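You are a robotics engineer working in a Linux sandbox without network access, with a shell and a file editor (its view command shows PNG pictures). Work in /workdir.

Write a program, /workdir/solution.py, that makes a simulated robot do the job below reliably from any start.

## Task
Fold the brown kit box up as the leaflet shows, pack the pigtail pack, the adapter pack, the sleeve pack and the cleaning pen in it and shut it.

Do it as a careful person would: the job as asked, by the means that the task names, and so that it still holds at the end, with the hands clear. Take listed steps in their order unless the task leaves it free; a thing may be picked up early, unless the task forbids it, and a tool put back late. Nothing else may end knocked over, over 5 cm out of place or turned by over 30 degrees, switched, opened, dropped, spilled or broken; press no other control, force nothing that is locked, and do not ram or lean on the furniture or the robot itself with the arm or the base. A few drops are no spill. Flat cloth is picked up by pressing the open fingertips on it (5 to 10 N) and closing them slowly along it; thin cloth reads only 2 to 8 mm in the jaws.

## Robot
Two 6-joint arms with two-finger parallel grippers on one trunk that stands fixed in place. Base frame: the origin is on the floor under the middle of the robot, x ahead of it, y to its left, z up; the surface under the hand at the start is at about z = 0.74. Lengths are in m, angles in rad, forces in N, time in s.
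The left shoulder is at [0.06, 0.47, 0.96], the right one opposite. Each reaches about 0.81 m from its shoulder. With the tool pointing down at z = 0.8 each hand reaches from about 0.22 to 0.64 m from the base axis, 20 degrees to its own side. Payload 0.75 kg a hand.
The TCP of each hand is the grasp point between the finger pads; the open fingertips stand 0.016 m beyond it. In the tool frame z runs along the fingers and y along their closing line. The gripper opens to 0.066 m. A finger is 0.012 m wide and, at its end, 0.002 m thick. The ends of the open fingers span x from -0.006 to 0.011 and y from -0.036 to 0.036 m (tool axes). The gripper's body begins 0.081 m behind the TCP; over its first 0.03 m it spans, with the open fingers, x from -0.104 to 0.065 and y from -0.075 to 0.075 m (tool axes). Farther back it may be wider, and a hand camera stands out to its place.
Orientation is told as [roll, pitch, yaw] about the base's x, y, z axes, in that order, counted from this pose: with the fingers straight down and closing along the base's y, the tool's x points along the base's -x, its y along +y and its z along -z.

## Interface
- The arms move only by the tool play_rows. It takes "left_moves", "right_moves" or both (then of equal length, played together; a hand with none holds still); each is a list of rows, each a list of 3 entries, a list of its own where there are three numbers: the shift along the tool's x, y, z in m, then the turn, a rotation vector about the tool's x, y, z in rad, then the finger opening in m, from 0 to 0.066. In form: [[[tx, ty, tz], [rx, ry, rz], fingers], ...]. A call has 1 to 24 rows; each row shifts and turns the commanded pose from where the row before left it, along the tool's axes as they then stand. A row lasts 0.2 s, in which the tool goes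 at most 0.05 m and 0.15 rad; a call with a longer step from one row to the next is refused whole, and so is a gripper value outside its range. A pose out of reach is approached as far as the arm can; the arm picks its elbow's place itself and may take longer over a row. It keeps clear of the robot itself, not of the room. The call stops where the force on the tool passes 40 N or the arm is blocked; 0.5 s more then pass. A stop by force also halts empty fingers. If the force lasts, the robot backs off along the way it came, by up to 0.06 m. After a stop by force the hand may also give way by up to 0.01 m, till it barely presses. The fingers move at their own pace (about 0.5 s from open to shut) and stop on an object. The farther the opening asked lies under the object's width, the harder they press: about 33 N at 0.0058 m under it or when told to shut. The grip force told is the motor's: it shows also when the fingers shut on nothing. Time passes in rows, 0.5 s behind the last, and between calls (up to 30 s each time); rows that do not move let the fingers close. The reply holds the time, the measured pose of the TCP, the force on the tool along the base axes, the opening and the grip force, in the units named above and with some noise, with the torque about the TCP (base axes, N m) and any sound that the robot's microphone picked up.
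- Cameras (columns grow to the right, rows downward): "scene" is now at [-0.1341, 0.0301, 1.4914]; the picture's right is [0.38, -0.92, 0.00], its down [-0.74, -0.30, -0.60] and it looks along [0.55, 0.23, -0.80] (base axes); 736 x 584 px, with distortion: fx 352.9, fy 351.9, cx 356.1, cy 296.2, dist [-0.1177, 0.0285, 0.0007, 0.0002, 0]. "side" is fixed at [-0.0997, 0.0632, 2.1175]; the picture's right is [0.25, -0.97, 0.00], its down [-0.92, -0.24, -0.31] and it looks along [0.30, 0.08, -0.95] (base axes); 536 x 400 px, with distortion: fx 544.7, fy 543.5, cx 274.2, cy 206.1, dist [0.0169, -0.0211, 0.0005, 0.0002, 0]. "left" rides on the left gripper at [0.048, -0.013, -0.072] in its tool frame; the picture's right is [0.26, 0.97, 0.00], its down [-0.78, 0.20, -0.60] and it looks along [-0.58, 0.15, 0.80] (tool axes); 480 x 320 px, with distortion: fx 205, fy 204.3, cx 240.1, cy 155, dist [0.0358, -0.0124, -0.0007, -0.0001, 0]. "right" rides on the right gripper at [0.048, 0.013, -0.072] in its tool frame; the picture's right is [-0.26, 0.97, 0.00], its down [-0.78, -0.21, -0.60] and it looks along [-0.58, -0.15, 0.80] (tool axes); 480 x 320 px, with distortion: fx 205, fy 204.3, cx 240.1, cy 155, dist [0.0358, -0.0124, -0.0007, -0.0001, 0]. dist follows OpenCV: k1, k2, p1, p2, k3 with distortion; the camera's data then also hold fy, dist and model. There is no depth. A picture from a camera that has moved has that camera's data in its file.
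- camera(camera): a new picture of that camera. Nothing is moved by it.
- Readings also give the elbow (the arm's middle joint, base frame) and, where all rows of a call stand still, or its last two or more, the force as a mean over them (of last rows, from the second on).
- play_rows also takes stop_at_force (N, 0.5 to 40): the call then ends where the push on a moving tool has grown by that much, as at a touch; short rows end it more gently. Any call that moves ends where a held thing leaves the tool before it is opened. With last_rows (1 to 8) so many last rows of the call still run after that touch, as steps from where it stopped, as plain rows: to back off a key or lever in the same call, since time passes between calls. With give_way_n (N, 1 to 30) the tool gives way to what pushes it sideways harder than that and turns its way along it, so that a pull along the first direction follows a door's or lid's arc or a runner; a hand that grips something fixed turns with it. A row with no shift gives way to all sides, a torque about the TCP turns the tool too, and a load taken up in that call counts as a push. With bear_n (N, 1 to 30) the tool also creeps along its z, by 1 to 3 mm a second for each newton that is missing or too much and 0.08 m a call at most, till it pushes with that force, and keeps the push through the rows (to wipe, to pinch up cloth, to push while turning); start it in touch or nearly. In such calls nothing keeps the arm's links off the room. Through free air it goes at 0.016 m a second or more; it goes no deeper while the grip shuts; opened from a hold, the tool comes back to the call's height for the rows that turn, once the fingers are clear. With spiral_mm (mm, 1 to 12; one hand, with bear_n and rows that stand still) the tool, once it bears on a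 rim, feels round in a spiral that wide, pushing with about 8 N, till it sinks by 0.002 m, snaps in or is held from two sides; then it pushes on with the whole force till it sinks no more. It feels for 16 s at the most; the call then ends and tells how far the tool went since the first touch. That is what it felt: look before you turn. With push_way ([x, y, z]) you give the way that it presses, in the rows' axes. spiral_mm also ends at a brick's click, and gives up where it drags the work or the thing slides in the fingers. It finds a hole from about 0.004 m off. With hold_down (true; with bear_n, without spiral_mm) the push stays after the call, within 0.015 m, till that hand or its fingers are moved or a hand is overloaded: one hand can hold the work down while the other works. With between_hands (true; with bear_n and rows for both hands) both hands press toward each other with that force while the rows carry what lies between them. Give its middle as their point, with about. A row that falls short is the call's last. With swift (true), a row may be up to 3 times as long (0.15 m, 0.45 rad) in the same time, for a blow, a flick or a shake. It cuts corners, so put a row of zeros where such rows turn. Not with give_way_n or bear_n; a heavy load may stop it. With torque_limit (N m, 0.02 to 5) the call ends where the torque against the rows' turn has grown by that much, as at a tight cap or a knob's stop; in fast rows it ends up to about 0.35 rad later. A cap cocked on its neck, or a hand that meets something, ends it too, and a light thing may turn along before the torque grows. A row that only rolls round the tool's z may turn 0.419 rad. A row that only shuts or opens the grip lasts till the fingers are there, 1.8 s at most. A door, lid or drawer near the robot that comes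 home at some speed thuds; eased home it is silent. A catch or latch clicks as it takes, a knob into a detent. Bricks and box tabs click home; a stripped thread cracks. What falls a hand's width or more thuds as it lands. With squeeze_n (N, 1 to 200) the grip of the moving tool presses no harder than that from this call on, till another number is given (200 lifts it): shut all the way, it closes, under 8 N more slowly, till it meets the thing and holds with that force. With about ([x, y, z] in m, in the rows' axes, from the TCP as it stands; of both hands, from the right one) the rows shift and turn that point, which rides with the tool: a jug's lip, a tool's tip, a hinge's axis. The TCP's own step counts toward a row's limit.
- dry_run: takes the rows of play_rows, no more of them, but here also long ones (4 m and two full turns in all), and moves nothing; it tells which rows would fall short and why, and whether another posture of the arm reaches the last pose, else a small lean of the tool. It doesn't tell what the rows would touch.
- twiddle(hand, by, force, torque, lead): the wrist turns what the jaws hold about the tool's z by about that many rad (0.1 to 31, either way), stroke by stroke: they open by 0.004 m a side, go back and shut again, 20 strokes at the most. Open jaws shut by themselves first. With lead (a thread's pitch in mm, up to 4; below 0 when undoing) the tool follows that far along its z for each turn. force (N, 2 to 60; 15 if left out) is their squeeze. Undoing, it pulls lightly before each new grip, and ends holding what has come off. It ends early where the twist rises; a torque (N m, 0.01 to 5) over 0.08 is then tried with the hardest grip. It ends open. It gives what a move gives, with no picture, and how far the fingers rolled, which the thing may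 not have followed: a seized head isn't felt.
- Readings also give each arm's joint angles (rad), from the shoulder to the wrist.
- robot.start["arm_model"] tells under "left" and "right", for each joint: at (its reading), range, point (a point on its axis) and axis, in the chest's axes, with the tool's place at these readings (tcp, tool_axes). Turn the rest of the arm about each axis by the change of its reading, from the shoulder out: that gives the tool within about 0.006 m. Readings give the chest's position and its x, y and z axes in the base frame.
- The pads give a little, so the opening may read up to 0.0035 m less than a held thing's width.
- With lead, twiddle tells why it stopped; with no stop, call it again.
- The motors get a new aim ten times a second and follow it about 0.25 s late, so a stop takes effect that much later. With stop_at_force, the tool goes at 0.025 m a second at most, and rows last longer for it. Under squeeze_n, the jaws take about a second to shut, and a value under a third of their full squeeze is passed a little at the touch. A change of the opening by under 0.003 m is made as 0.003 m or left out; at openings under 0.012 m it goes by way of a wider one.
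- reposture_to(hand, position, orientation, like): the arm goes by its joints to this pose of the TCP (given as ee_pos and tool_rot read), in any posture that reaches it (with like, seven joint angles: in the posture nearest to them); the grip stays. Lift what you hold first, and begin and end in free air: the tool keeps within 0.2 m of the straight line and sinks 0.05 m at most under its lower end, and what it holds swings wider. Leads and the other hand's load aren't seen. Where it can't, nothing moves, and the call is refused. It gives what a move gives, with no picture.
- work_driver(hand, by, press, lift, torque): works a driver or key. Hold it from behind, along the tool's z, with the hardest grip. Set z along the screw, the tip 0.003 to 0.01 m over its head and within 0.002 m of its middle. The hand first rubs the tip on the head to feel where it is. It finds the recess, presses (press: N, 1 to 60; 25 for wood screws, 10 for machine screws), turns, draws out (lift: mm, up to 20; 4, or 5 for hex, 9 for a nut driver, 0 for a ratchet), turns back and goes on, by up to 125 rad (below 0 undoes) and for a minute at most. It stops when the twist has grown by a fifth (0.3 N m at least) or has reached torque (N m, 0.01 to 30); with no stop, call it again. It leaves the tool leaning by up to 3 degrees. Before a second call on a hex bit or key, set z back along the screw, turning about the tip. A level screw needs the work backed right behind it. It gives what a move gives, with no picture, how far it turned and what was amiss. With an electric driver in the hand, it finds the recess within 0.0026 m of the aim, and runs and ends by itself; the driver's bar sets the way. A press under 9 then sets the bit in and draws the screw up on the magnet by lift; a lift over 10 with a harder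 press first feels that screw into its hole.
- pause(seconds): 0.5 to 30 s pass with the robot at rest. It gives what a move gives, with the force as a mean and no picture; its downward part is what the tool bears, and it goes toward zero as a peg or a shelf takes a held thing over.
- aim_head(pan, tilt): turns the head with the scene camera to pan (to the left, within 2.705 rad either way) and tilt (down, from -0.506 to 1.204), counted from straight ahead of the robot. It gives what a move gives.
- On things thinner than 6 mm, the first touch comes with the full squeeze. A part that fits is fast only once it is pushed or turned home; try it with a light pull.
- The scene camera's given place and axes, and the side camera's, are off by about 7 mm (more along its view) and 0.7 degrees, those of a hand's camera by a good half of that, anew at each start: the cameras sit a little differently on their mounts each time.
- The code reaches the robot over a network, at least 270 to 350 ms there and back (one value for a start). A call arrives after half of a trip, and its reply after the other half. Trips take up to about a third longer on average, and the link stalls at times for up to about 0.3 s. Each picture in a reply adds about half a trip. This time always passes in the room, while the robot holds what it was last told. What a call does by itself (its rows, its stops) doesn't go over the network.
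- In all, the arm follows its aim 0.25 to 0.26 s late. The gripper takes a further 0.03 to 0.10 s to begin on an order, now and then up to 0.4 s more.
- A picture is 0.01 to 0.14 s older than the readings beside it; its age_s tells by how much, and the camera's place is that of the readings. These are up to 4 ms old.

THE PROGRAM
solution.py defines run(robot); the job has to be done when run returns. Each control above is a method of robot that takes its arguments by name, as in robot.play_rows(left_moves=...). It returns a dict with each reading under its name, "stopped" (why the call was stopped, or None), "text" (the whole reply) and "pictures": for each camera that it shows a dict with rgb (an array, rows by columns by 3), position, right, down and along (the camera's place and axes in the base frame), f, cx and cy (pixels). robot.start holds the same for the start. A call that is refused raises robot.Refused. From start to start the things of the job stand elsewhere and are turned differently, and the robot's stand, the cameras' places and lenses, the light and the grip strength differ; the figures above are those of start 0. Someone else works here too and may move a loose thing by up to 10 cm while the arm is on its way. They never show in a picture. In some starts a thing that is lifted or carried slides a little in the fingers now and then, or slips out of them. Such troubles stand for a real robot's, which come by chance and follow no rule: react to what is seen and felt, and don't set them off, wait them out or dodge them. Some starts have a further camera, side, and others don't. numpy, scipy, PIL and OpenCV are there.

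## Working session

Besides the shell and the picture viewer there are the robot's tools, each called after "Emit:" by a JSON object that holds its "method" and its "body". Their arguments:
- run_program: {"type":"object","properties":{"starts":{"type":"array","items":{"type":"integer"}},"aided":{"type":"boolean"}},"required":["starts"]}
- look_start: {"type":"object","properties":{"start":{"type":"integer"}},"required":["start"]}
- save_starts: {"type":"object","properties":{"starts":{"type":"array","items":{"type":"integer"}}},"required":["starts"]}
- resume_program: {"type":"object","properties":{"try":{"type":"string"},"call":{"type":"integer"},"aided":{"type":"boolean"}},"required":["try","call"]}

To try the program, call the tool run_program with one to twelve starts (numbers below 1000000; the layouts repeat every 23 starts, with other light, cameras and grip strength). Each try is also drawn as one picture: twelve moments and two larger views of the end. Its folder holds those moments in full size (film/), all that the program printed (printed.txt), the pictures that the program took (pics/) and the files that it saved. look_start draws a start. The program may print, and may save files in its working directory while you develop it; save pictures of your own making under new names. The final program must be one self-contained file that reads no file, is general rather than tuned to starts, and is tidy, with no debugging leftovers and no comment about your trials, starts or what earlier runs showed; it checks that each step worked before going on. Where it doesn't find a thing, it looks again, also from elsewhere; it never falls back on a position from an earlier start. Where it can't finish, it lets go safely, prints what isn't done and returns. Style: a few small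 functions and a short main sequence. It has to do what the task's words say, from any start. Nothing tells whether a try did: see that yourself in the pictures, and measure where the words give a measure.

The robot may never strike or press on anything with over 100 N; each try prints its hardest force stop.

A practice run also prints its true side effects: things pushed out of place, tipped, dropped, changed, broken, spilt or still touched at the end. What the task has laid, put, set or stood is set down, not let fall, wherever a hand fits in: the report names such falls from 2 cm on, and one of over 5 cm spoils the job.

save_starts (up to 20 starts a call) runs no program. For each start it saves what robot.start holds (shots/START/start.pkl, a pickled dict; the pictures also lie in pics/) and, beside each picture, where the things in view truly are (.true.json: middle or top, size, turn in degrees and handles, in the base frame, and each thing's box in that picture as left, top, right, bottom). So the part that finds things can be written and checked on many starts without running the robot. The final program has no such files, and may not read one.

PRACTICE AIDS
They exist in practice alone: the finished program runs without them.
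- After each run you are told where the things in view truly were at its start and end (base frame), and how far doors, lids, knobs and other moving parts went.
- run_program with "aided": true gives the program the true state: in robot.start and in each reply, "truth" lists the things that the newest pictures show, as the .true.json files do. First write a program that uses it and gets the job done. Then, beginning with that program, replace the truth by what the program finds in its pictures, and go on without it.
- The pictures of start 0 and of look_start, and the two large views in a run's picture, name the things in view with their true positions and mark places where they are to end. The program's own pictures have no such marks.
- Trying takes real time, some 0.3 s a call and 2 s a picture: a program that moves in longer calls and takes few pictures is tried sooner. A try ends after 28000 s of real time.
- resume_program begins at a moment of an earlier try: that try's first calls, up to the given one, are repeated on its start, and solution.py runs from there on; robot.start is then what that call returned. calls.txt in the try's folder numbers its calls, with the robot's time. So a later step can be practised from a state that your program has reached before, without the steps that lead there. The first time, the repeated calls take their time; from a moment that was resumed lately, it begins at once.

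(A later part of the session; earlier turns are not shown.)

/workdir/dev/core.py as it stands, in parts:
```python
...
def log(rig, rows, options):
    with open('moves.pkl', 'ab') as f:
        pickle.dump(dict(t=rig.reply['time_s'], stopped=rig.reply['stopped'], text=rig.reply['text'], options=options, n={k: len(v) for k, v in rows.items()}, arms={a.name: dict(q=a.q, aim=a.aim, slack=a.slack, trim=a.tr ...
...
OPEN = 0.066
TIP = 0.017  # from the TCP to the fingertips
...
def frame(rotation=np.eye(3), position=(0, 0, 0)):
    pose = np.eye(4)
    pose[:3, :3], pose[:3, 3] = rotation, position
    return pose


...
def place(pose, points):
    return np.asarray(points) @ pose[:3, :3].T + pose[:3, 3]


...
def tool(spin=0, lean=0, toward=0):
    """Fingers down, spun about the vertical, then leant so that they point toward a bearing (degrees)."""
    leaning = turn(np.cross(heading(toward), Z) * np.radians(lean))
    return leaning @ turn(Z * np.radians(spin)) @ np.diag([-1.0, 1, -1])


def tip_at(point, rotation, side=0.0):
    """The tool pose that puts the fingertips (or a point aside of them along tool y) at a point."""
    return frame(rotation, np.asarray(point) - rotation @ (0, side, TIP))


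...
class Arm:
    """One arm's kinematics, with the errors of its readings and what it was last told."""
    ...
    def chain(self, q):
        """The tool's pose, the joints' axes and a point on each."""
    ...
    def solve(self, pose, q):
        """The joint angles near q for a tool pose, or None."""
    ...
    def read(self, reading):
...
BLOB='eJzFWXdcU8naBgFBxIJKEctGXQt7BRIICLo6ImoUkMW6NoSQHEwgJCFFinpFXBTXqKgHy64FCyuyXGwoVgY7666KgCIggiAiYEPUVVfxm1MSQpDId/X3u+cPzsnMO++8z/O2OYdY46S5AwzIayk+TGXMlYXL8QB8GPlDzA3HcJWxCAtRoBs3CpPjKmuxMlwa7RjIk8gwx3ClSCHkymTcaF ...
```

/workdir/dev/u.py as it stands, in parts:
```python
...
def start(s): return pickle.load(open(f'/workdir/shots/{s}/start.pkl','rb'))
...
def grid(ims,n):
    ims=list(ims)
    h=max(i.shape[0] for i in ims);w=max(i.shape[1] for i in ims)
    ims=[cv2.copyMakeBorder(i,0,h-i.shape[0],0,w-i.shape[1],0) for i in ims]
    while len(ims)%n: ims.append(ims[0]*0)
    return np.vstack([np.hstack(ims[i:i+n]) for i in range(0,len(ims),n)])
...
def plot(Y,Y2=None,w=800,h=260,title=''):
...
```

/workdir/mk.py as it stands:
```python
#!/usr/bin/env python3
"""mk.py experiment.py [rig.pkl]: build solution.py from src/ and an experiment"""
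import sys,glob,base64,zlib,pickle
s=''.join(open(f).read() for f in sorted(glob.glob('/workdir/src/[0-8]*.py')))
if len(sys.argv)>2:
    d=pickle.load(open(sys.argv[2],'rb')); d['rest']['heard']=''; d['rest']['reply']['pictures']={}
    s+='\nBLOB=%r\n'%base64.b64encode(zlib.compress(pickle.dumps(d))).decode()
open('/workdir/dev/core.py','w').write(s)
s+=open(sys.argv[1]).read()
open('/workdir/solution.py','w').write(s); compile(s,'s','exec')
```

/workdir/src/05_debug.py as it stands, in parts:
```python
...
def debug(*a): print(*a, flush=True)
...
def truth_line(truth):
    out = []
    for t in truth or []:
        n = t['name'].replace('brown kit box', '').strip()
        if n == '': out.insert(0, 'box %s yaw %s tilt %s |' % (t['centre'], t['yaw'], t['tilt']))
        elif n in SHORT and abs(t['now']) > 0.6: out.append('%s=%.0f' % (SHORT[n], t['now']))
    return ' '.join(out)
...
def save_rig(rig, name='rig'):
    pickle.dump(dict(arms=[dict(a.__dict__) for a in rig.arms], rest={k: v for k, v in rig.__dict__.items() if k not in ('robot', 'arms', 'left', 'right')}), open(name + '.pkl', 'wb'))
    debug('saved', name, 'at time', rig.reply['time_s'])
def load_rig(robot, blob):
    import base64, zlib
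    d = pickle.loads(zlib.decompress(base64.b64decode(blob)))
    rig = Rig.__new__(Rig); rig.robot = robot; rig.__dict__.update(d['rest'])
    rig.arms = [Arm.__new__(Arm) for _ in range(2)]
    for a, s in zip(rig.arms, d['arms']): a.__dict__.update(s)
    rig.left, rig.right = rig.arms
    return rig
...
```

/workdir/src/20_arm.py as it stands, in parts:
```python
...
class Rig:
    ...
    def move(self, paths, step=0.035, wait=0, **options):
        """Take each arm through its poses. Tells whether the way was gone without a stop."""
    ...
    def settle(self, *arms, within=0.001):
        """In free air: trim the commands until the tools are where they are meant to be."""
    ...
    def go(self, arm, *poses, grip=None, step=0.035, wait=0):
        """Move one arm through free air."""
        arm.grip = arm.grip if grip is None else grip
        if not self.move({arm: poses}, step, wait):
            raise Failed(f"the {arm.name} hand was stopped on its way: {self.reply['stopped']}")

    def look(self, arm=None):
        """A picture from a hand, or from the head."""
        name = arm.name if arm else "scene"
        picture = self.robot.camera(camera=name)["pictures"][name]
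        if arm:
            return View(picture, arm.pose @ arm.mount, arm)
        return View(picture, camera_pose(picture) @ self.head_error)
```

View /workdir/runs/008_start7/film.png

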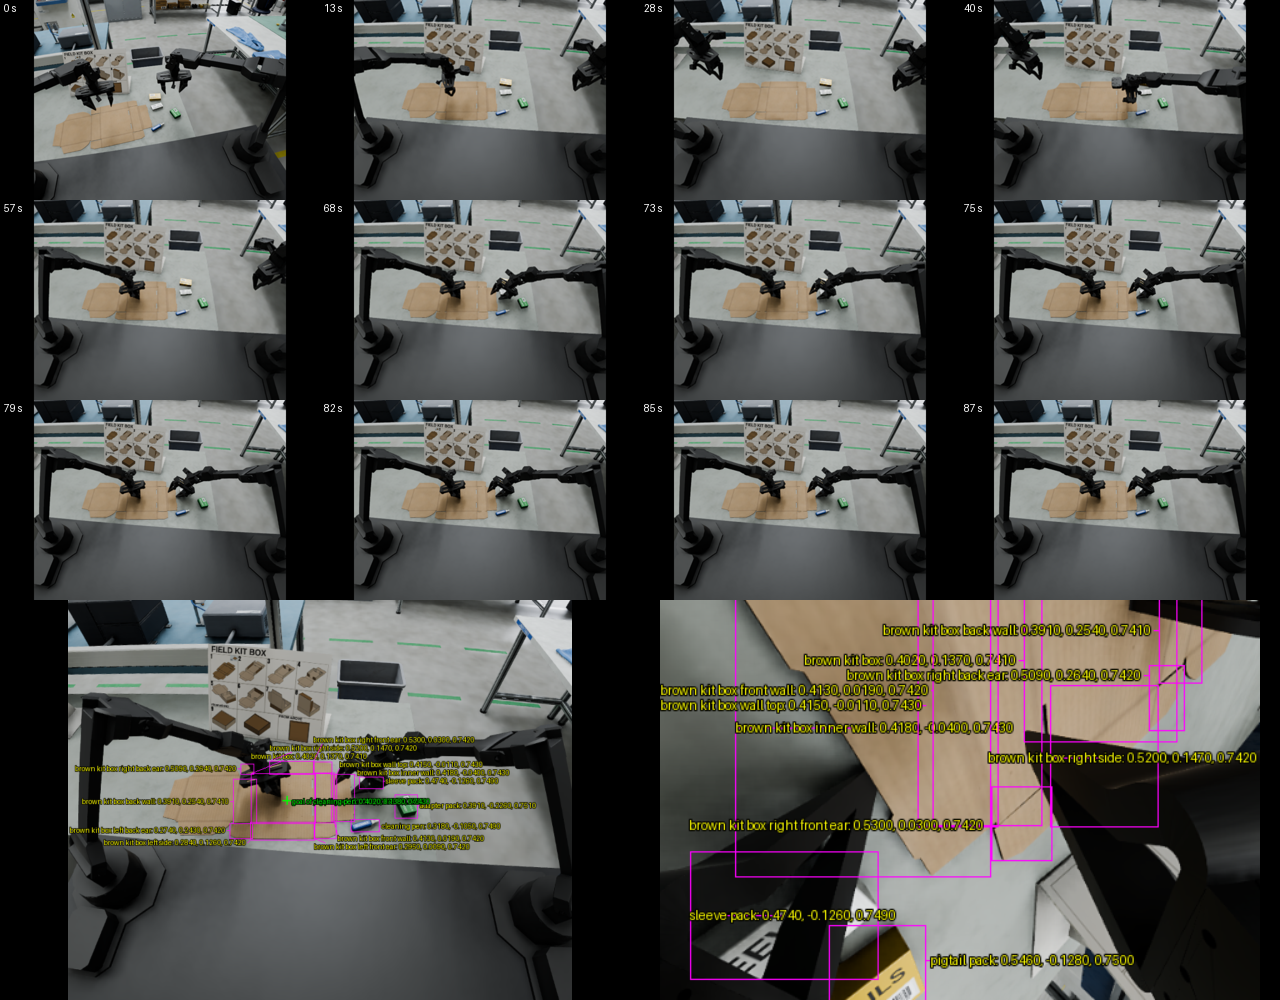

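```bash
cd /workdir; python3 -c "
from dev.u import *
ims=[cv2.resize(cv2.imread(f'runs/008_start7/pics/{n}.png'),None,fx=1.6,fy=1.6) for n in ['051_right','063_right','072_right']]
ims.append(cv2.resize(cv2.imread('runs/008_start7/pics/071_scene.png')[200:520,0:480],None,fx=1.6,fy=1.6))
cv2.imwrite('dev/a.png',grid(ims,2))"
```

```text
(no output)
```

View /workdir/dev/a.png

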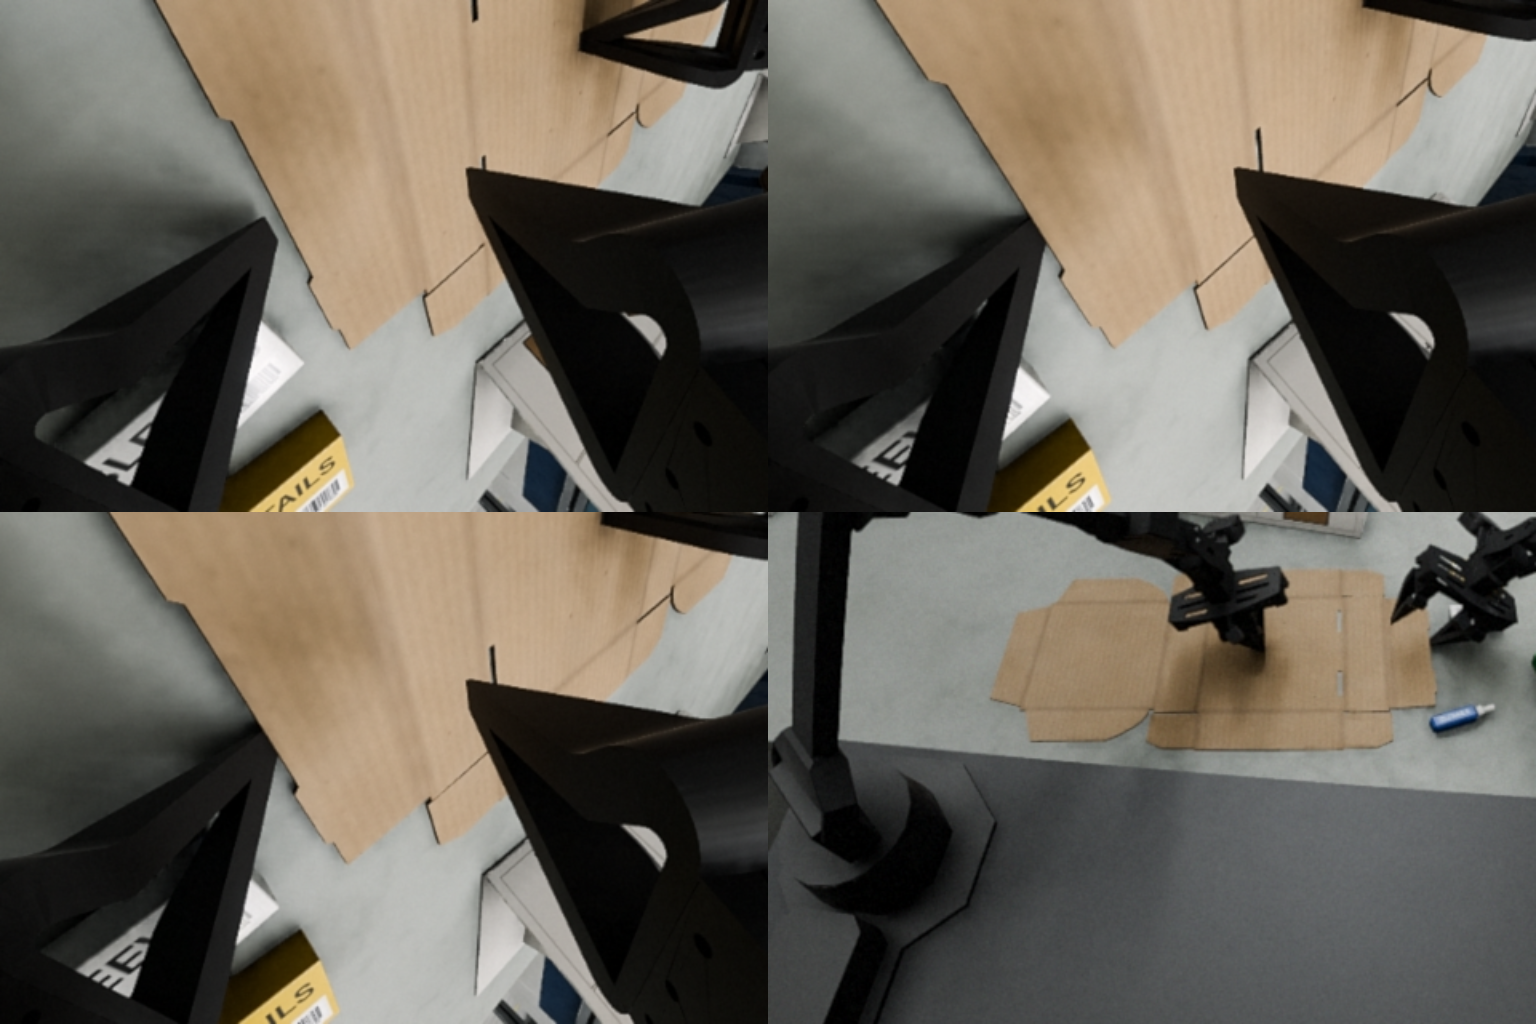

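```bash
cd /workdir; ls runs/00[3-7]*/ | head -70; python3 - <<'E'
import pickle
f=open('runs/008_start7/moves.pkl','rb')
for i in range(6): d=pickle.load(f)
print(d['text'][:1500]); print(d['options'])
E
cat dev/e3.py | head -60; cat dev/e4.py
```

```text
runs/003_start13/:
calls.txt
film
film.png
log.pkl
pics
printed.txt
solution.py

runs/004_start7/:
calls.txt
film
film.png
log.pkl
pics
printed.txt
solution.py

runs/005_start7/:
calls.txt
film
film.png
log.pkl
pics
printed.txt
solution.py

runs/006_start7/:
calls.txt
film
film.png
pics
printed.txt
solution.py

runs/007_start7/:
calls.txt
film
film.png
pics
printed.txt
rig.pkl
solution.py
survey.pkl
time_s: 65.8
left_ee_pos: [0.3983, 0.154, 0.7528]
left_tool_rot: [-0.314, -0.045, -0.039]
left_force: [-6.1, 3.7, 9.3]
left_still pressing with: 8
left_ft_torque: [0.08, 0.21, -0.08]
left_grip_width: 0.0
left_grip_force: 24.1
left_joint angles: [0.653, 0.618, 0.0, 1.813, 0.463, 0.538, 0.229]
left_elbow: [0.237, 0.335, 1.17]
right_ee_pos: [0.4222, -0.0681, 0.7924]
right_tool_rot: [0.745, 0.009, 0.117]
right_force: [-1.0, -0.2, 2.9]
right_ft_torque: [0.0, 0.09, 0.12]
right_grip_width: 0.066
right_grip_force: 0.0
right_joint angles: [0.614, 0.731, 0.0, 1.59, 1.079, 0.747, -0.3]
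right_elbow: [0.2599, -0.329, 1.1439]
right joints allow a turn about the tool's z of: [3.316, -2.618]
chest position: [-0.0002, -0.0002, 0.96]
chest axes: [[1.0, 0.0, 0.0001], [0.0, 1.0, 0.0], [-0.0001, 0.0, 1.0]]
head pan, tilt: [0.098, 0.949]
{}
def tool(az,tilt,spin=0):
    ax=np.array([np.sin(D(az)),-np.cos(D(az)),0])
    return Rot.from_rotvec(ax*D(tilt)).as_matrix()@rpy(0,0,D(spin))
def run(robot):
    b=Bot(robot); log=[]
    import io,contextlib
    def mv(tag,pic=None,**k):
        with contextlib.redirect_stdout(io.StringIO()): r=dict(b.move(**k))
        r['cmd']=dict(b.cmd); r['tag']=tag
        if pic: r['pictures']=robot.camera(camera=pic)['pictures']
        log.append(r)
    PL,PR=np.array([.38,.25,.83]),np.array([.38,.0,.83]); RL,RR=tool(-60,15,0),tool(60,30,0)
    mv('go',left=(PL,RL,.066),right=(PR,RR,.066))
    for ax in range(3):
        for d in list(range(0,31,3))+list(range(27,-31,-3))+list(range(-27,1,3)):
            e=np.eye(3)[ax]*d/1000
            mv('lin%d'%ax,left=(PL+e,RL,.066),right=(PR+e,RR,.066))
    for i in range(3): mv('still',left=(PL,RL,.066),right=(PR,RR,.066),still=10)
    mv('go',right=(PR+[0,-.2,.1],RR,.066),left=([.30,.2,.83],tool(0,0,0),.066))
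    for i,z in enumerate(list(np.arange(.78,.715,-.004))+list(np.arange(.72,.785,.004))):
        mv('press',pic='left' if i%2==0 else None,left=([.30,.2,z],tool(0,0,0),.066))
    pickle.dump(log,open('log.pkl','wb'))
def run(robot):
    rig=Rig(robot); t=time.process_time()
    survey(rig); debug('cpu',time.process_time()-t)
    tell(rig,'done'); save_rig(rig)
    for arm,p,R in ((rig.left,(0,0.05),tool(0)),(rig.left,(0,0.0),tool(-90,30,-90)),(rig.left,(-.05,0.0),tool(0,30,-90)),(rig.right,(0,-.12),tool(0,30,90)),(rig.right,(0,-.15),tool(90,10,90)),(rig.right,(0.05,-.05),tool(90,40,60))):
        P=place(rig.box,(*p,0.003))
        rig.go(arm,tip_at(P+Z*.1,R),tip_at(P+Z*.015,R),grip=0); tell(rig,'above',arm,None); rig.settle(arm); tell(rig,'settled',arm,None)
        rig.move({arm:[tip_at(P-Z*.012,R)]},step=.002,stop_at_force=8); tell(rig,'touch',arm,None)
        rig.go(arm,tip_at(P+Z*.1,R))
        if p==(-.05,0.0): rig.go(arm,parked(arm))
    debug(rig.reply['text'])
```

```bash
cd /workdir; cat > dev/m.py <<'E'
from u import *
from core import *
S=start(7); log=pickle.load(open('/workdir/runs/005_start7/log.pkl','rb'))
print(len(log), type(log[0]['cmd']['left']), log[0]['cmd']['left'])
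ims=[]
for name in ('left','right'):
    a=Arm(name,S); T=[];E=[];Q=[]
    for r in log:
        a.read(r); c=r['cmd'][name]
        qc=a.solve(frame(c[1],c[0]),a.q)
        now,ax,pts=a.chain(a.q); J=np.c_[ax,np.cross(ax,now[:3,3]-pts)].T
        w=np.r_[r[name+'_ft_torque'],r[name+'_force']]
        T.append(J.T@w); E.append(qc-a.q); Q.append(a.q)
    T,E,Q=map(np.array,(T,E,Q))
    for j in range(6):
        A=np.c_[E[:120,j],np.ones(120)]; c=np.linalg.lstsq(A,T[:120,j],rcond=None)[0]
        print(name,j,c,(A@c-T[:120,j]).std(), T[:120,j].std())
        ims.append(plot(E[:,j]*1000,((T[:,j]-c[1])/c[0]*1000)[:,None],title=f'{name} {j}',h=170))
cv2.imwrite('a.png',grid([ims[i+6*k] for i in range(6) for k in range(2)],2))
E
cd dev; python3 m.py
```

```text
162 <class 'tuple'> (array([0.38, 0.25, 0.83]), array([[-0.9915,  0.0148,  0.1294],
       [-0.0148,  0.9744, -0.2241],
       [-0.1294, -0.2241, -0.9659]]))
left 0 [-31.0525  -0.0703] 0.24473279043248508 0.26429567114186436
left 1 [-50.8014   0.1471] 0.6394946068626088 0.8334249529333633
left 2 [-223.0552   -0.0212] 0.782511079702843 1.6006465869746336
left 3 [1.8504 0.0064] 0.0744907173262516 0.07492195517849978
left 4 [81.6877  0.0615] 0.6933263874719995 0.7722641044172008
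left 5 [ 4.334  -0.0145] 0.04190140184003093 0.048185288840956464
right 0 [-66.6306   0.0888] 0.3250659640212107 0.3687911510200878
right 1 [-54.4223  -0.0701] 0.7771768788417301 1.0608924618174536
right 2 [-233.727     0.8316] 0.6998281660356114 1.822323937094836
right 3 [-1.869   0.0015] 0.05622166432455676 0.056608908475262
right 4 [162.1699   0.4916] 0.730866809431581 0.9636211258219948
right 5 [6.5839 0.0227] 0.03345446392209562 0.04537930423324719
```

View /workdir/dev/a.png

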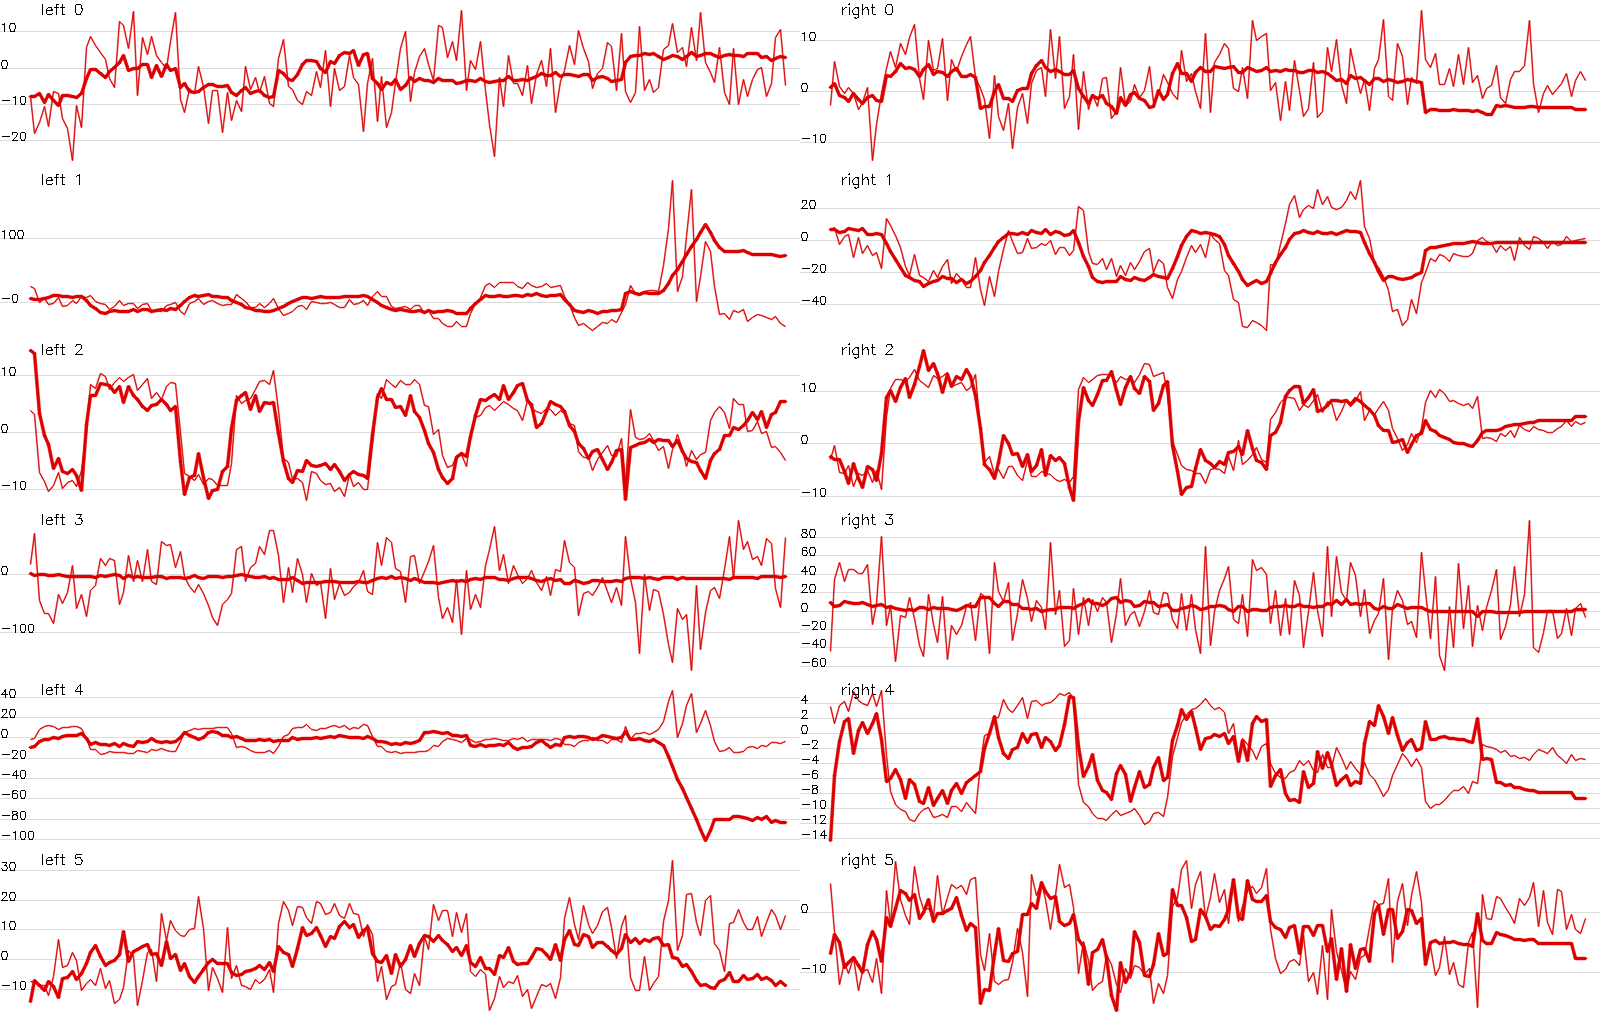

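```bash
cd /workdir; cat > dev/m.py <<'E'
from u import *
from core import *
S=start(7); log=pickle.load(open('/workdir/runs/005_start7/log.pkl','rb'))
ims=[]
for name in ('left','right'):
    a=Arm(name,S); W=[];E=[];Js=[]
    for r in log[:128]:
        a.read(r); c=r['cmd'][name]
        qc=a.solve(frame(c[1],c[0]),a.q)
        now,ax,pts=a.chain(a.q); J=np.c_[ax,np.cross(ax,now[:3,3]-pts)].T
        W.append(np.r_[r[name+'_ft_torque'],r[name+'_force']]); E.append(qc-a.q); Js.append(J)
    W,E,Js=map(np.array,(W,E,Js))
    def pred(x):
        K=np.array([43,265,227,78,37,10.4])*np.exp(x[:6]); out=[]
        for J,e in zip(Js,E):
            tau=-K*(e-x[6:12]/1000)
            out.append(np.linalg.solve(J@J.T+np.diag(np.repeat(np.exp(x[12:14]),3)),J@tau))
        return np.array(out)
    f=least_squares(lambda x:np.r_[((pred(x)-W)*[30,30,30,2,2,2]).ravel(),x[:6]*1,x[6:12]*.2],np.r_[np.zeros(12),0,-6])
    P=pred(f.x); print(name,np.array([43,265,227,78,37,10.4])*np.exp(f.x[:6]),f.x[6:12],np.exp(f.x[12:]),(P-W).std(0))
    for j in range(6): ims.append(plot(W[:,j],P[:,j][:,None],title=f'{name} {j}',h=170))
cv2.imwrite('a.png',grid([ims[i+6*k] for i in range(6) for k in range(2)],2))
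E
cd dev; python3 m.py
```

```text
left [ 44.1638 116.3626 316.5647  63.2259 221.1097  19.7506] [-1.9649  0.8463 -0.0283 -7.9215 -2.8586  1.8976] [5.15   0.0134] [0.0522 0.0847 0.036  1.8981 1.053  1.0958]
right [ 79.8193 128.6599 361.0649  61.5991 249.7315   6.2601] [ 1.2626 -4.7444  3.2842  4.9738 -3.4781 -0.0211] [5.3323 0.0156] [0.0724 0.0534 0.0278 1.4123 1.7826 1.1343]
```

View /workdir/dev/a.png

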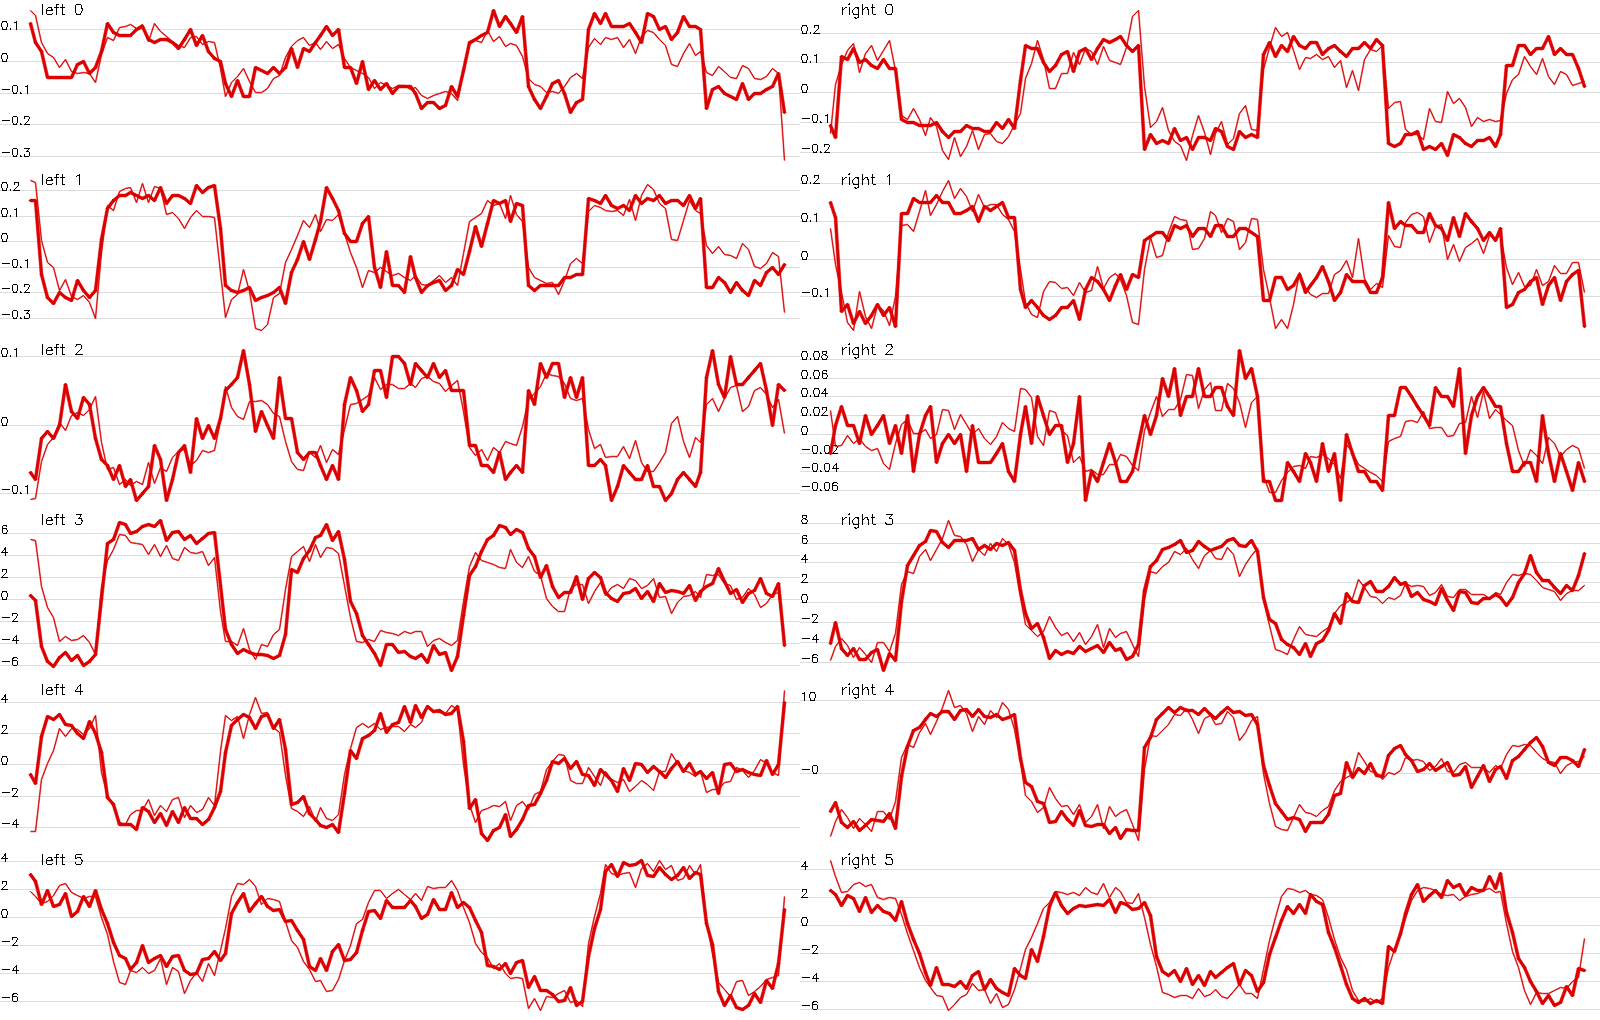

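```bash
cd /workdir; cat > dev/h.py <<'E'
def B(rig,x,y,z): return place(rig.box,np.array([x,y,z])/1000)
def Rb(rig,*a): return rig.box[:3,:3]@tool(*a)
def where(rig,arm,side=0): return (place(np.linalg.inv(rig.box)@arm.pose,(0,side,TIP))*1000).round(1)
def say(rig,tag,arm,side=0,cam='scene'):
    s=truth_line(rig.robot.camera(camera=cam).get('truth')) if cam else ''
    debug('%4.0f'%rig.reply['time_s'],tag,s,where(rig,arm,side),'F',[(rig.box[:3,:3].T@a.force).round(0).tolist() for a in rig.arms],'w%.1f'%(arm.width*1000),(rig.reply['stopped'] or '')[:80],*[l for l in rig.reply['text'].split('\n') if 'sound' in l or 'heard' in l or 'reach' in l])
E
cat > dev/e6.py <<'E'
def run(robot):
    rig=load_rig(robot,BLOB); L,R=rig.arms
    RL=Rb(rig,0,25,-90)
    rig.go(L,tip_at(B(rig,0,50,100),RL),tip_at(B(rig,0,50,12),RL),grip=0); rig.settle(L); say(rig,'settled',L,0,None)
    for z in (4,1,-1):
        rig.move({L:[tip_at(B(rig,0,50,z),RL)]},step=.004); say(rig,'hold',L,0,None)
    RR=Rb(rig,0,25,90); side=-0.034
    def T(y,z,RR=RR): return tip_at(B(rig,0,y,z),RR,side)
    rig.go(R,T(-208,100),T(-208,10),grip=OPEN); rig.settle(R); say(rig,'settled',R,side,None)
    for y,z in ((-208,2),(-208,-1),(-203,-1),(-199,0),(-199,3),(-199,6),(-198,10),(-196,15),(-192,20)):
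        rig.move({R:[T(y,z)]},step=.004); say(rig,'to %d %d'%(y,z),R,side)
    rig.look(R); save_rig(rig)
E
python3 - <<'E'
s=open('/workdir/mk.py').read()
s=s.replace("s+=open(sys.argv[1]).read()","s+=(open('/workdir/dev/h.py').read() if 'dev/' in sys.argv[1] else '')+open(sys.argv[1]).read()")
open('/workdir/mk.py','w').write(s)
E
./mk.py dev/e6.py dev/rig7.pkl
```

```text
(no output)
```

Emit:
{"method": "resume_program", "body": {"try": "007_start7", "call": 29, "aided": true}}

```text
start 7: the program ran to its end; ended at 86 s after 30 calls; force stops 0; side effects: kit box is still touched; picture: runs/009_start7/film.png
truly, at the start (base frame, m): brown kit box middle [0.398, 0.134, 0.741], turned 4.0 degrees; pigtail pack middle [0.546, -0.128, 0.75], turned 83.0 degrees; brown kit box inside top [0.398, 0.136, 0.743], turned 4.0 degrees; adapter pack middle [0.391, -0.226, 0.751], turned 18.0 degrees; sleeve pack middle [0.463, -0.126, 0.749], turned 102.0 degrees; cleaning pen middle [0.318, -0.105, 0.749], turned -67.0 degrees; brown kit box left side middle [0.28, 0.125, 0.741], turned to 0.0 degrees (shut 90.0, open 0.0); brown kit box inner wall middle [0.411, -0.043, 0.741], turned to -0.0 degrees (shut 90.0, open 0.0); brown kit box left back ear middle [0.271, 0.242, 0.741], turned to 0.0 degrees (shut 90.0, open 0.0); brown kit box back wall middle [0.389, 0.252, 0.741], turned to -0.0 degrees (shut 90.0, open 0.0); brown kit box left front ear middle [0.289, 0.008, 0.741], turned to -0.0 degrees (shut 90.0, open 0.0); brown kit box wall top middle [0.409, -0.013, 0.741], turned to -0.0 degrees (shut 90.0, open 0.0); brown kit box front wall middle [0.407, 0.016, 0.741], turned to -0.0 degrees (shut 90.0, open 0.0); brown kit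 box right side middle [0.515, 0.143, 0.741], turned to 0.0 degrees (shut 90.0, open 0.0); brown kit box right back ear middle [0.506, 0.261, 0.741], turned to 0.0 degrees (shut 90.0, open 0.0); brown kit box left lid wing middle [0.272, 0.36, 0.741], turned to 0.0 degrees (shut 90.0, open 0.0)
truly, at the end (base frame, m): brown kit box middle [0.399, 0.132, 0.741], turned 4.0 degrees; pigtail pack middle [0.546, -0.128, 0.75], turned 83.0 degrees; brown kit box inside top [0.399, 0.134, 0.743], turned 4.0 degrees; adapter pack middle [0.391, -0.226, 0.751], turned 18.0 degrees; sleeve pack middle [0.463, -0.126, 0.749], turned 102.0 degrees; cleaning pen middle [0.318, -0.105, 0.749], turned -67.0 degrees; brown kit box inner wall middle [0.413, -0.045, 0.742], turned to 0.0 degrees (shut 90.0, open 0.0); brown kit box wall top middle [0.411, -0.015, 0.742], turned to -0.0 degrees (shut 90.0, open 0.0); brown kit box back wall middle [0.39, 0.25, 0.741], turned to 0.0 degrees (shut 90.0, open 0.0); brown kit box front wall middle [0.408, 0.014, 0.742], turned to 0.0 degrees (shut 90.0, open 0.0); brown kit box right side middle [0.517, 0.141, 0.741], turned to 0.0 degrees (shut 90.0, open 0.0); brown kit box left side middle [0.282, 0.123, 0.741], turned to 0.0 degrees (shut 90.0, open 0.0); brown kit box right back ear middle [0.508, 0.259, 0.741], turned to 0.0 degrees (shut 90.0, open 0.0); brown kit box left back ear middle [0.273, 0.24, 0.741], turned to 0.0 degrees (shut 90.0, open 0.0); brown kit box left front ear middle [0.291, 0.006, 0.742], turned to 0.0 degrees (shut 90.0, open 0.0); brown kit box right front ear middle [0.526, 0.024, 0.742], turned to 0.0 degrees (shut 90.0, open 0.0)
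truly, parts that move: brown kit box left side turns from 90 (shut) to 0 (open) degrees: 0 at the start, 0 to 0 on the way, 0 at the end; brown kit box inner wall turns from 90 (shut) to 0 (open) degrees: -0 at the start, -0 to -0 on the way, 0 at the end; brown kit box left back ear turns from 90 (shut) to 0 (open) degrees: 0 at the start, 0 to 0 on the way, 0 at the end; brown kit box back wall turns from 90 (shut) to 0 (open) degrees: -0 at the start, -0 to -0 on the way, 0 at the end; brown kit box left front ear turns from 90 (shut) to 0 (open) degrees: -0 at the start, -0 to -0 on the way, 0 at the end; brown kit box wall top turns from 90 (shut) to 0 (open) degrees: -0 at the start, -0 to -0 on the way, -0 at the end; brown kit box front wall turns from 90 (shut) to 0 (open) degrees: -0 at the start, -0 to -0 on the way, 0 at the end; brown kit box right side turns from 90 (shut) to 0 (open) degrees: 0 at the start, 0 to 0 on the way, 0 at the end
  60 settled  [ 0.4 49.8 12.4] F [[1.0, -0.0, -4.0], [1.0, 1.0, -2.0]] w0.0 
  61 hold  [ 1.3 48.5  6.2] F [[-3.0, 3.0, 4.0], [2.0, 1.0, -2.0]] w0.0 
  62 hold  [ 1.6 48.2  4.4] F [[-4.0, 5.0, 6.0], [1.0, 1.0, -1.0]] w0.0 
  63 hold  [ 2.1 47.6  4.1] F [[-5.0, 4.0, 8.0], [1.0, 2.0, -1.0]] w0.0 
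  70 settled  [  -0.3 -208.3    9.3] F [[-2.0, 3.0, 8.0], [3.0, 2.0, -4.0]] w66.0 
  71 to -208 2 box [0.399, 0.133, 0.741] yaw 4.0 tilt 0 | [  -1.4 -206.9    4.1] F [[-3.0, 4.0, 8.0], [-2.0, -1.0, 2.0]] w66.0 
  73 to -208 -1 box [0.399, 0.133, 0.741] yaw 4.0 tilt 0 | [  -1.7 -206.8    1.5] F [[-2.0, 3.0, 8.0], [-2.0, -1.0, 4.0]] w66.0 
  75 to -203 -1 box [0.399, 0.133, 0.741] yaw 4.0 tilt 0 | [   1.  -202.3    2.3] F [[-2.0, 3.0, 8.0], [-6.0, -6.0, 2.0]] w66.0 
  76 to -199 0 box [0.399, 0.133, 0.741] yaw 4.0 tilt 0 | [   0.9 -197.5    3.2] F [[-3.0, 3.0, 8.0], [-7.0, -5.0, 3.0]] w66.0 
  78 to -199 3 box [0.399, 0.133, 0.741] yaw 4.0 tilt 0 | [  -0.1 -197.8    3.8] F [[-2.0, 3.0, 8.0], [6.0, 4.0, -5.0]] w66.0 
  79 to -199 6 box [0.399, 0.132, 0.741] yaw 4.0 tilt 0 | [   1.8 -196.8    8.6] F [[-3.0, 3.0, 8.0], [7.0, 4.0, -6.0]] w66.0 
  81 to -198 10 box [0.399, 0.132, 0.741] yaw 4.0 tilt 0 | [   1.  -197.1   11.5] F [[-2.0, 3.0, 8.0], [3.0, 2.0, -5.0]] w66.0 
  83 to -196 15 box [0.399, 0.132, 0.741] yaw 4.0 tilt 0 | [  -1.  -195.6   15.6] F [[-2.0, 2.0, 8.0], [1.0, 0.0, -4.0]] w66.0 
  84 to -192 20 box [0.399, 0.132, 0.741] yaw 4.0 tilt 0 | [  -0.1 -190.6   20.9] F [[-2.0, 2.0, 7.0], [-1.0, -1.0, -5.0]] w66.0 
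saved rig at time 84.5
```

```bash
cd /workdir; cat > dev/e6.py <<'E'
def run(robot):
    rig=load_rig(robot,BLOB); L,R=rig.arms
    RL=Rb(rig,0,25,-90)
    rig.go(L,tip_at(B(rig,0,50,100),RL),tip_at(B(rig,0,50,12),RL),grip=0); say(rig,'settled',L,0,None)
    for z in (4,1,-2,-5,-8):
        rig.move({L:[tip_at(B(rig,0,50,z),RL)]},step=.004); say(rig,'hold %d'%z,L,0,None)
    RR=Rb(rig,0,25,90); side=-0.034
    def T(y,z,RR=RR): return tip_at(B(rig,0,y,z),RR,side)
    rig.go(R,T(-208,100),T(-208,10),grip=OPEN); say(rig,'settled',R,side,None)
    for y,z in ((-208,2),(-208,-2),(-208,-6),(-203,-6),(-199,-6),(-196,-6),(-196,-3),(-196,0),(-196,3),(-196,6),(-195,10),(-193,15),(-190,20)):
        rig.move({R:[T(y,z)]},step=.004); say(rig,'to %d %d'%(y,z),R,side)
    rig.look(R); save_rig(rig)
E
./mk.py dev/e6.py dev/rig7.pkl; cd dev; python3 - <<'E'
from u import *
from core import *
S=start(7); log=pickle.load(open('/workdir/runs/005_start7/log.pkl','rb'))
a=Arm('left',S); Q=[];C=[]
for r in log[:128]:
    a.read(r); Q.append(a.q); c=r['cmd']['left']; C.append(a.solve(frame(c[1],c[0]),a.q))
Q=np.array(Q);C=np.array(C)
print((np.diff(Q,axis=0)*1000).round(1)[:45]); print((np.diff(C,axis=0)*1000).round(1)[:3])
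E
```

```text
[[  0.    0.8   0.6   2.4  -0.5  -7. ]
 [ -5.3   6.3   0.2  -0.8  -0.7  -2.4]
 [ -1.9   5.1  -6.5   0.8   2.6  -2.1]
 [ -6.4   5.1  -8.8   1.    4.6  -6.5]
 [ -2.6   3.6  -6.3  -0.1   3.1  -2.1]
 [ -2.8   6.3 -12.2  -1.5   6.    0.2]
 [ -6.9   7.4  -8.4   2.5   2.3  -9.6]
 [ -4.1   6.9 -10.4   0.2   4.2  -3.7]
 [ -3.6   7.2 -11.4   0.5   5.1  -5.2]
 [ -3.8   5.6  -9.7  -0.8   4.3  -0.5]
 [ -5.    5.8  -8.3   0.9   3.3  -5.2]
 [ -0.3   0.4  -0.7  -0.    0.3  -0.2]
 [  1.5   0.7   5.8   0.6   0.3  -0.6]
 [  4.2  -0.8  10.8   1.   -6.6   0.6]
 [  4.9  -0.4   8.6  -2.7  -2.9   7. ]
 [  5.5  -5.6  10.6   0.5  -4.3   6.6]
 [  2.3  -9.2  10.9  -1.3  -3.9   2.6]
 [  3.4  -7.1  11.6  -0.7  -6.8   2.8]
 [  2.8  -6.    9.3   1.4  -1.8   1.6]
 [  2.6  -6.2  13.3   4.2  -7.3  -3.9]
 [  8.5  -6.4   7.4  -4.9  -2.5  14.2]
 [  4.   -8.6  11.7   3.3  -4.3   0.7]
 [  4.7  -3.3  10.9  -2.8  -9.    3.5]
 [  3.5  -9.3  11.3   2.3  -3.5   3.1]
 [  4.6  -6.   10.7   0.2  -5.3   3.7]
 [  8.3  -3.2   9.   -0.7  -7.1   7.9]
 [  1.7  -7.6   9.8  -3.3  -1.8   4.2]
 [  7.8  -7.6   8.8   0.5  -3.4   8.9]
 [  1.7  -4.8  10.6   2.4  -5.6  -3.1]
 [  6.9  -9.3  10.8  -2.7  -2.9  10.8]
 [  4.6  -4.4   9.    0.1  -5.2   3.9]
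 [  0.   -0.3  -0.1  -0.1   0.3   0.2]
 [ -6.2  -1.   -3.9   3.3  -0.6  -7.5]
 [ -2.9  -0.2 -12.7  -2.2   7.3  -0.5]
 [ -4.6   4.1 -10.2  -1.3   5.8  -2.8]
 [ -5.2   7.1 -13.7   3.1   6.5  -6.9]
 [ -5.8   4.2  -5.7   1.7   2.4  -6.8]
 [ -5.7   5.7  -6.3  -2.4  -0.   -6.9]
 [ -4.6   9.3 -11.4   0.9   2.9  -5. ]
 [ -4.    5.3 -10.4  -0.5   5.6  -2.8]
 [ -4.6   8.1 -13.3   1.    7.6  -4.2]
 [ -0.1   0.5  -0.9  -0.1   0.3   0.1]
 [ -5.8   1.   -0.7   2.3   0.7  -7.6]
 [ -6.8  -0.2   1.1   2.   -1.3  -9.8]
 [ -9.   -0.9   5.    3.1   1.1 -11.2]]
[[ -0.   -0.   -0.   -0.    0.    0. ]
 [ -4.4   6.3 -10.3   0.2   4.6  -3.9]
 [ -4.4   6.3 -10.3   0.1   4.6  -3.8]]
```

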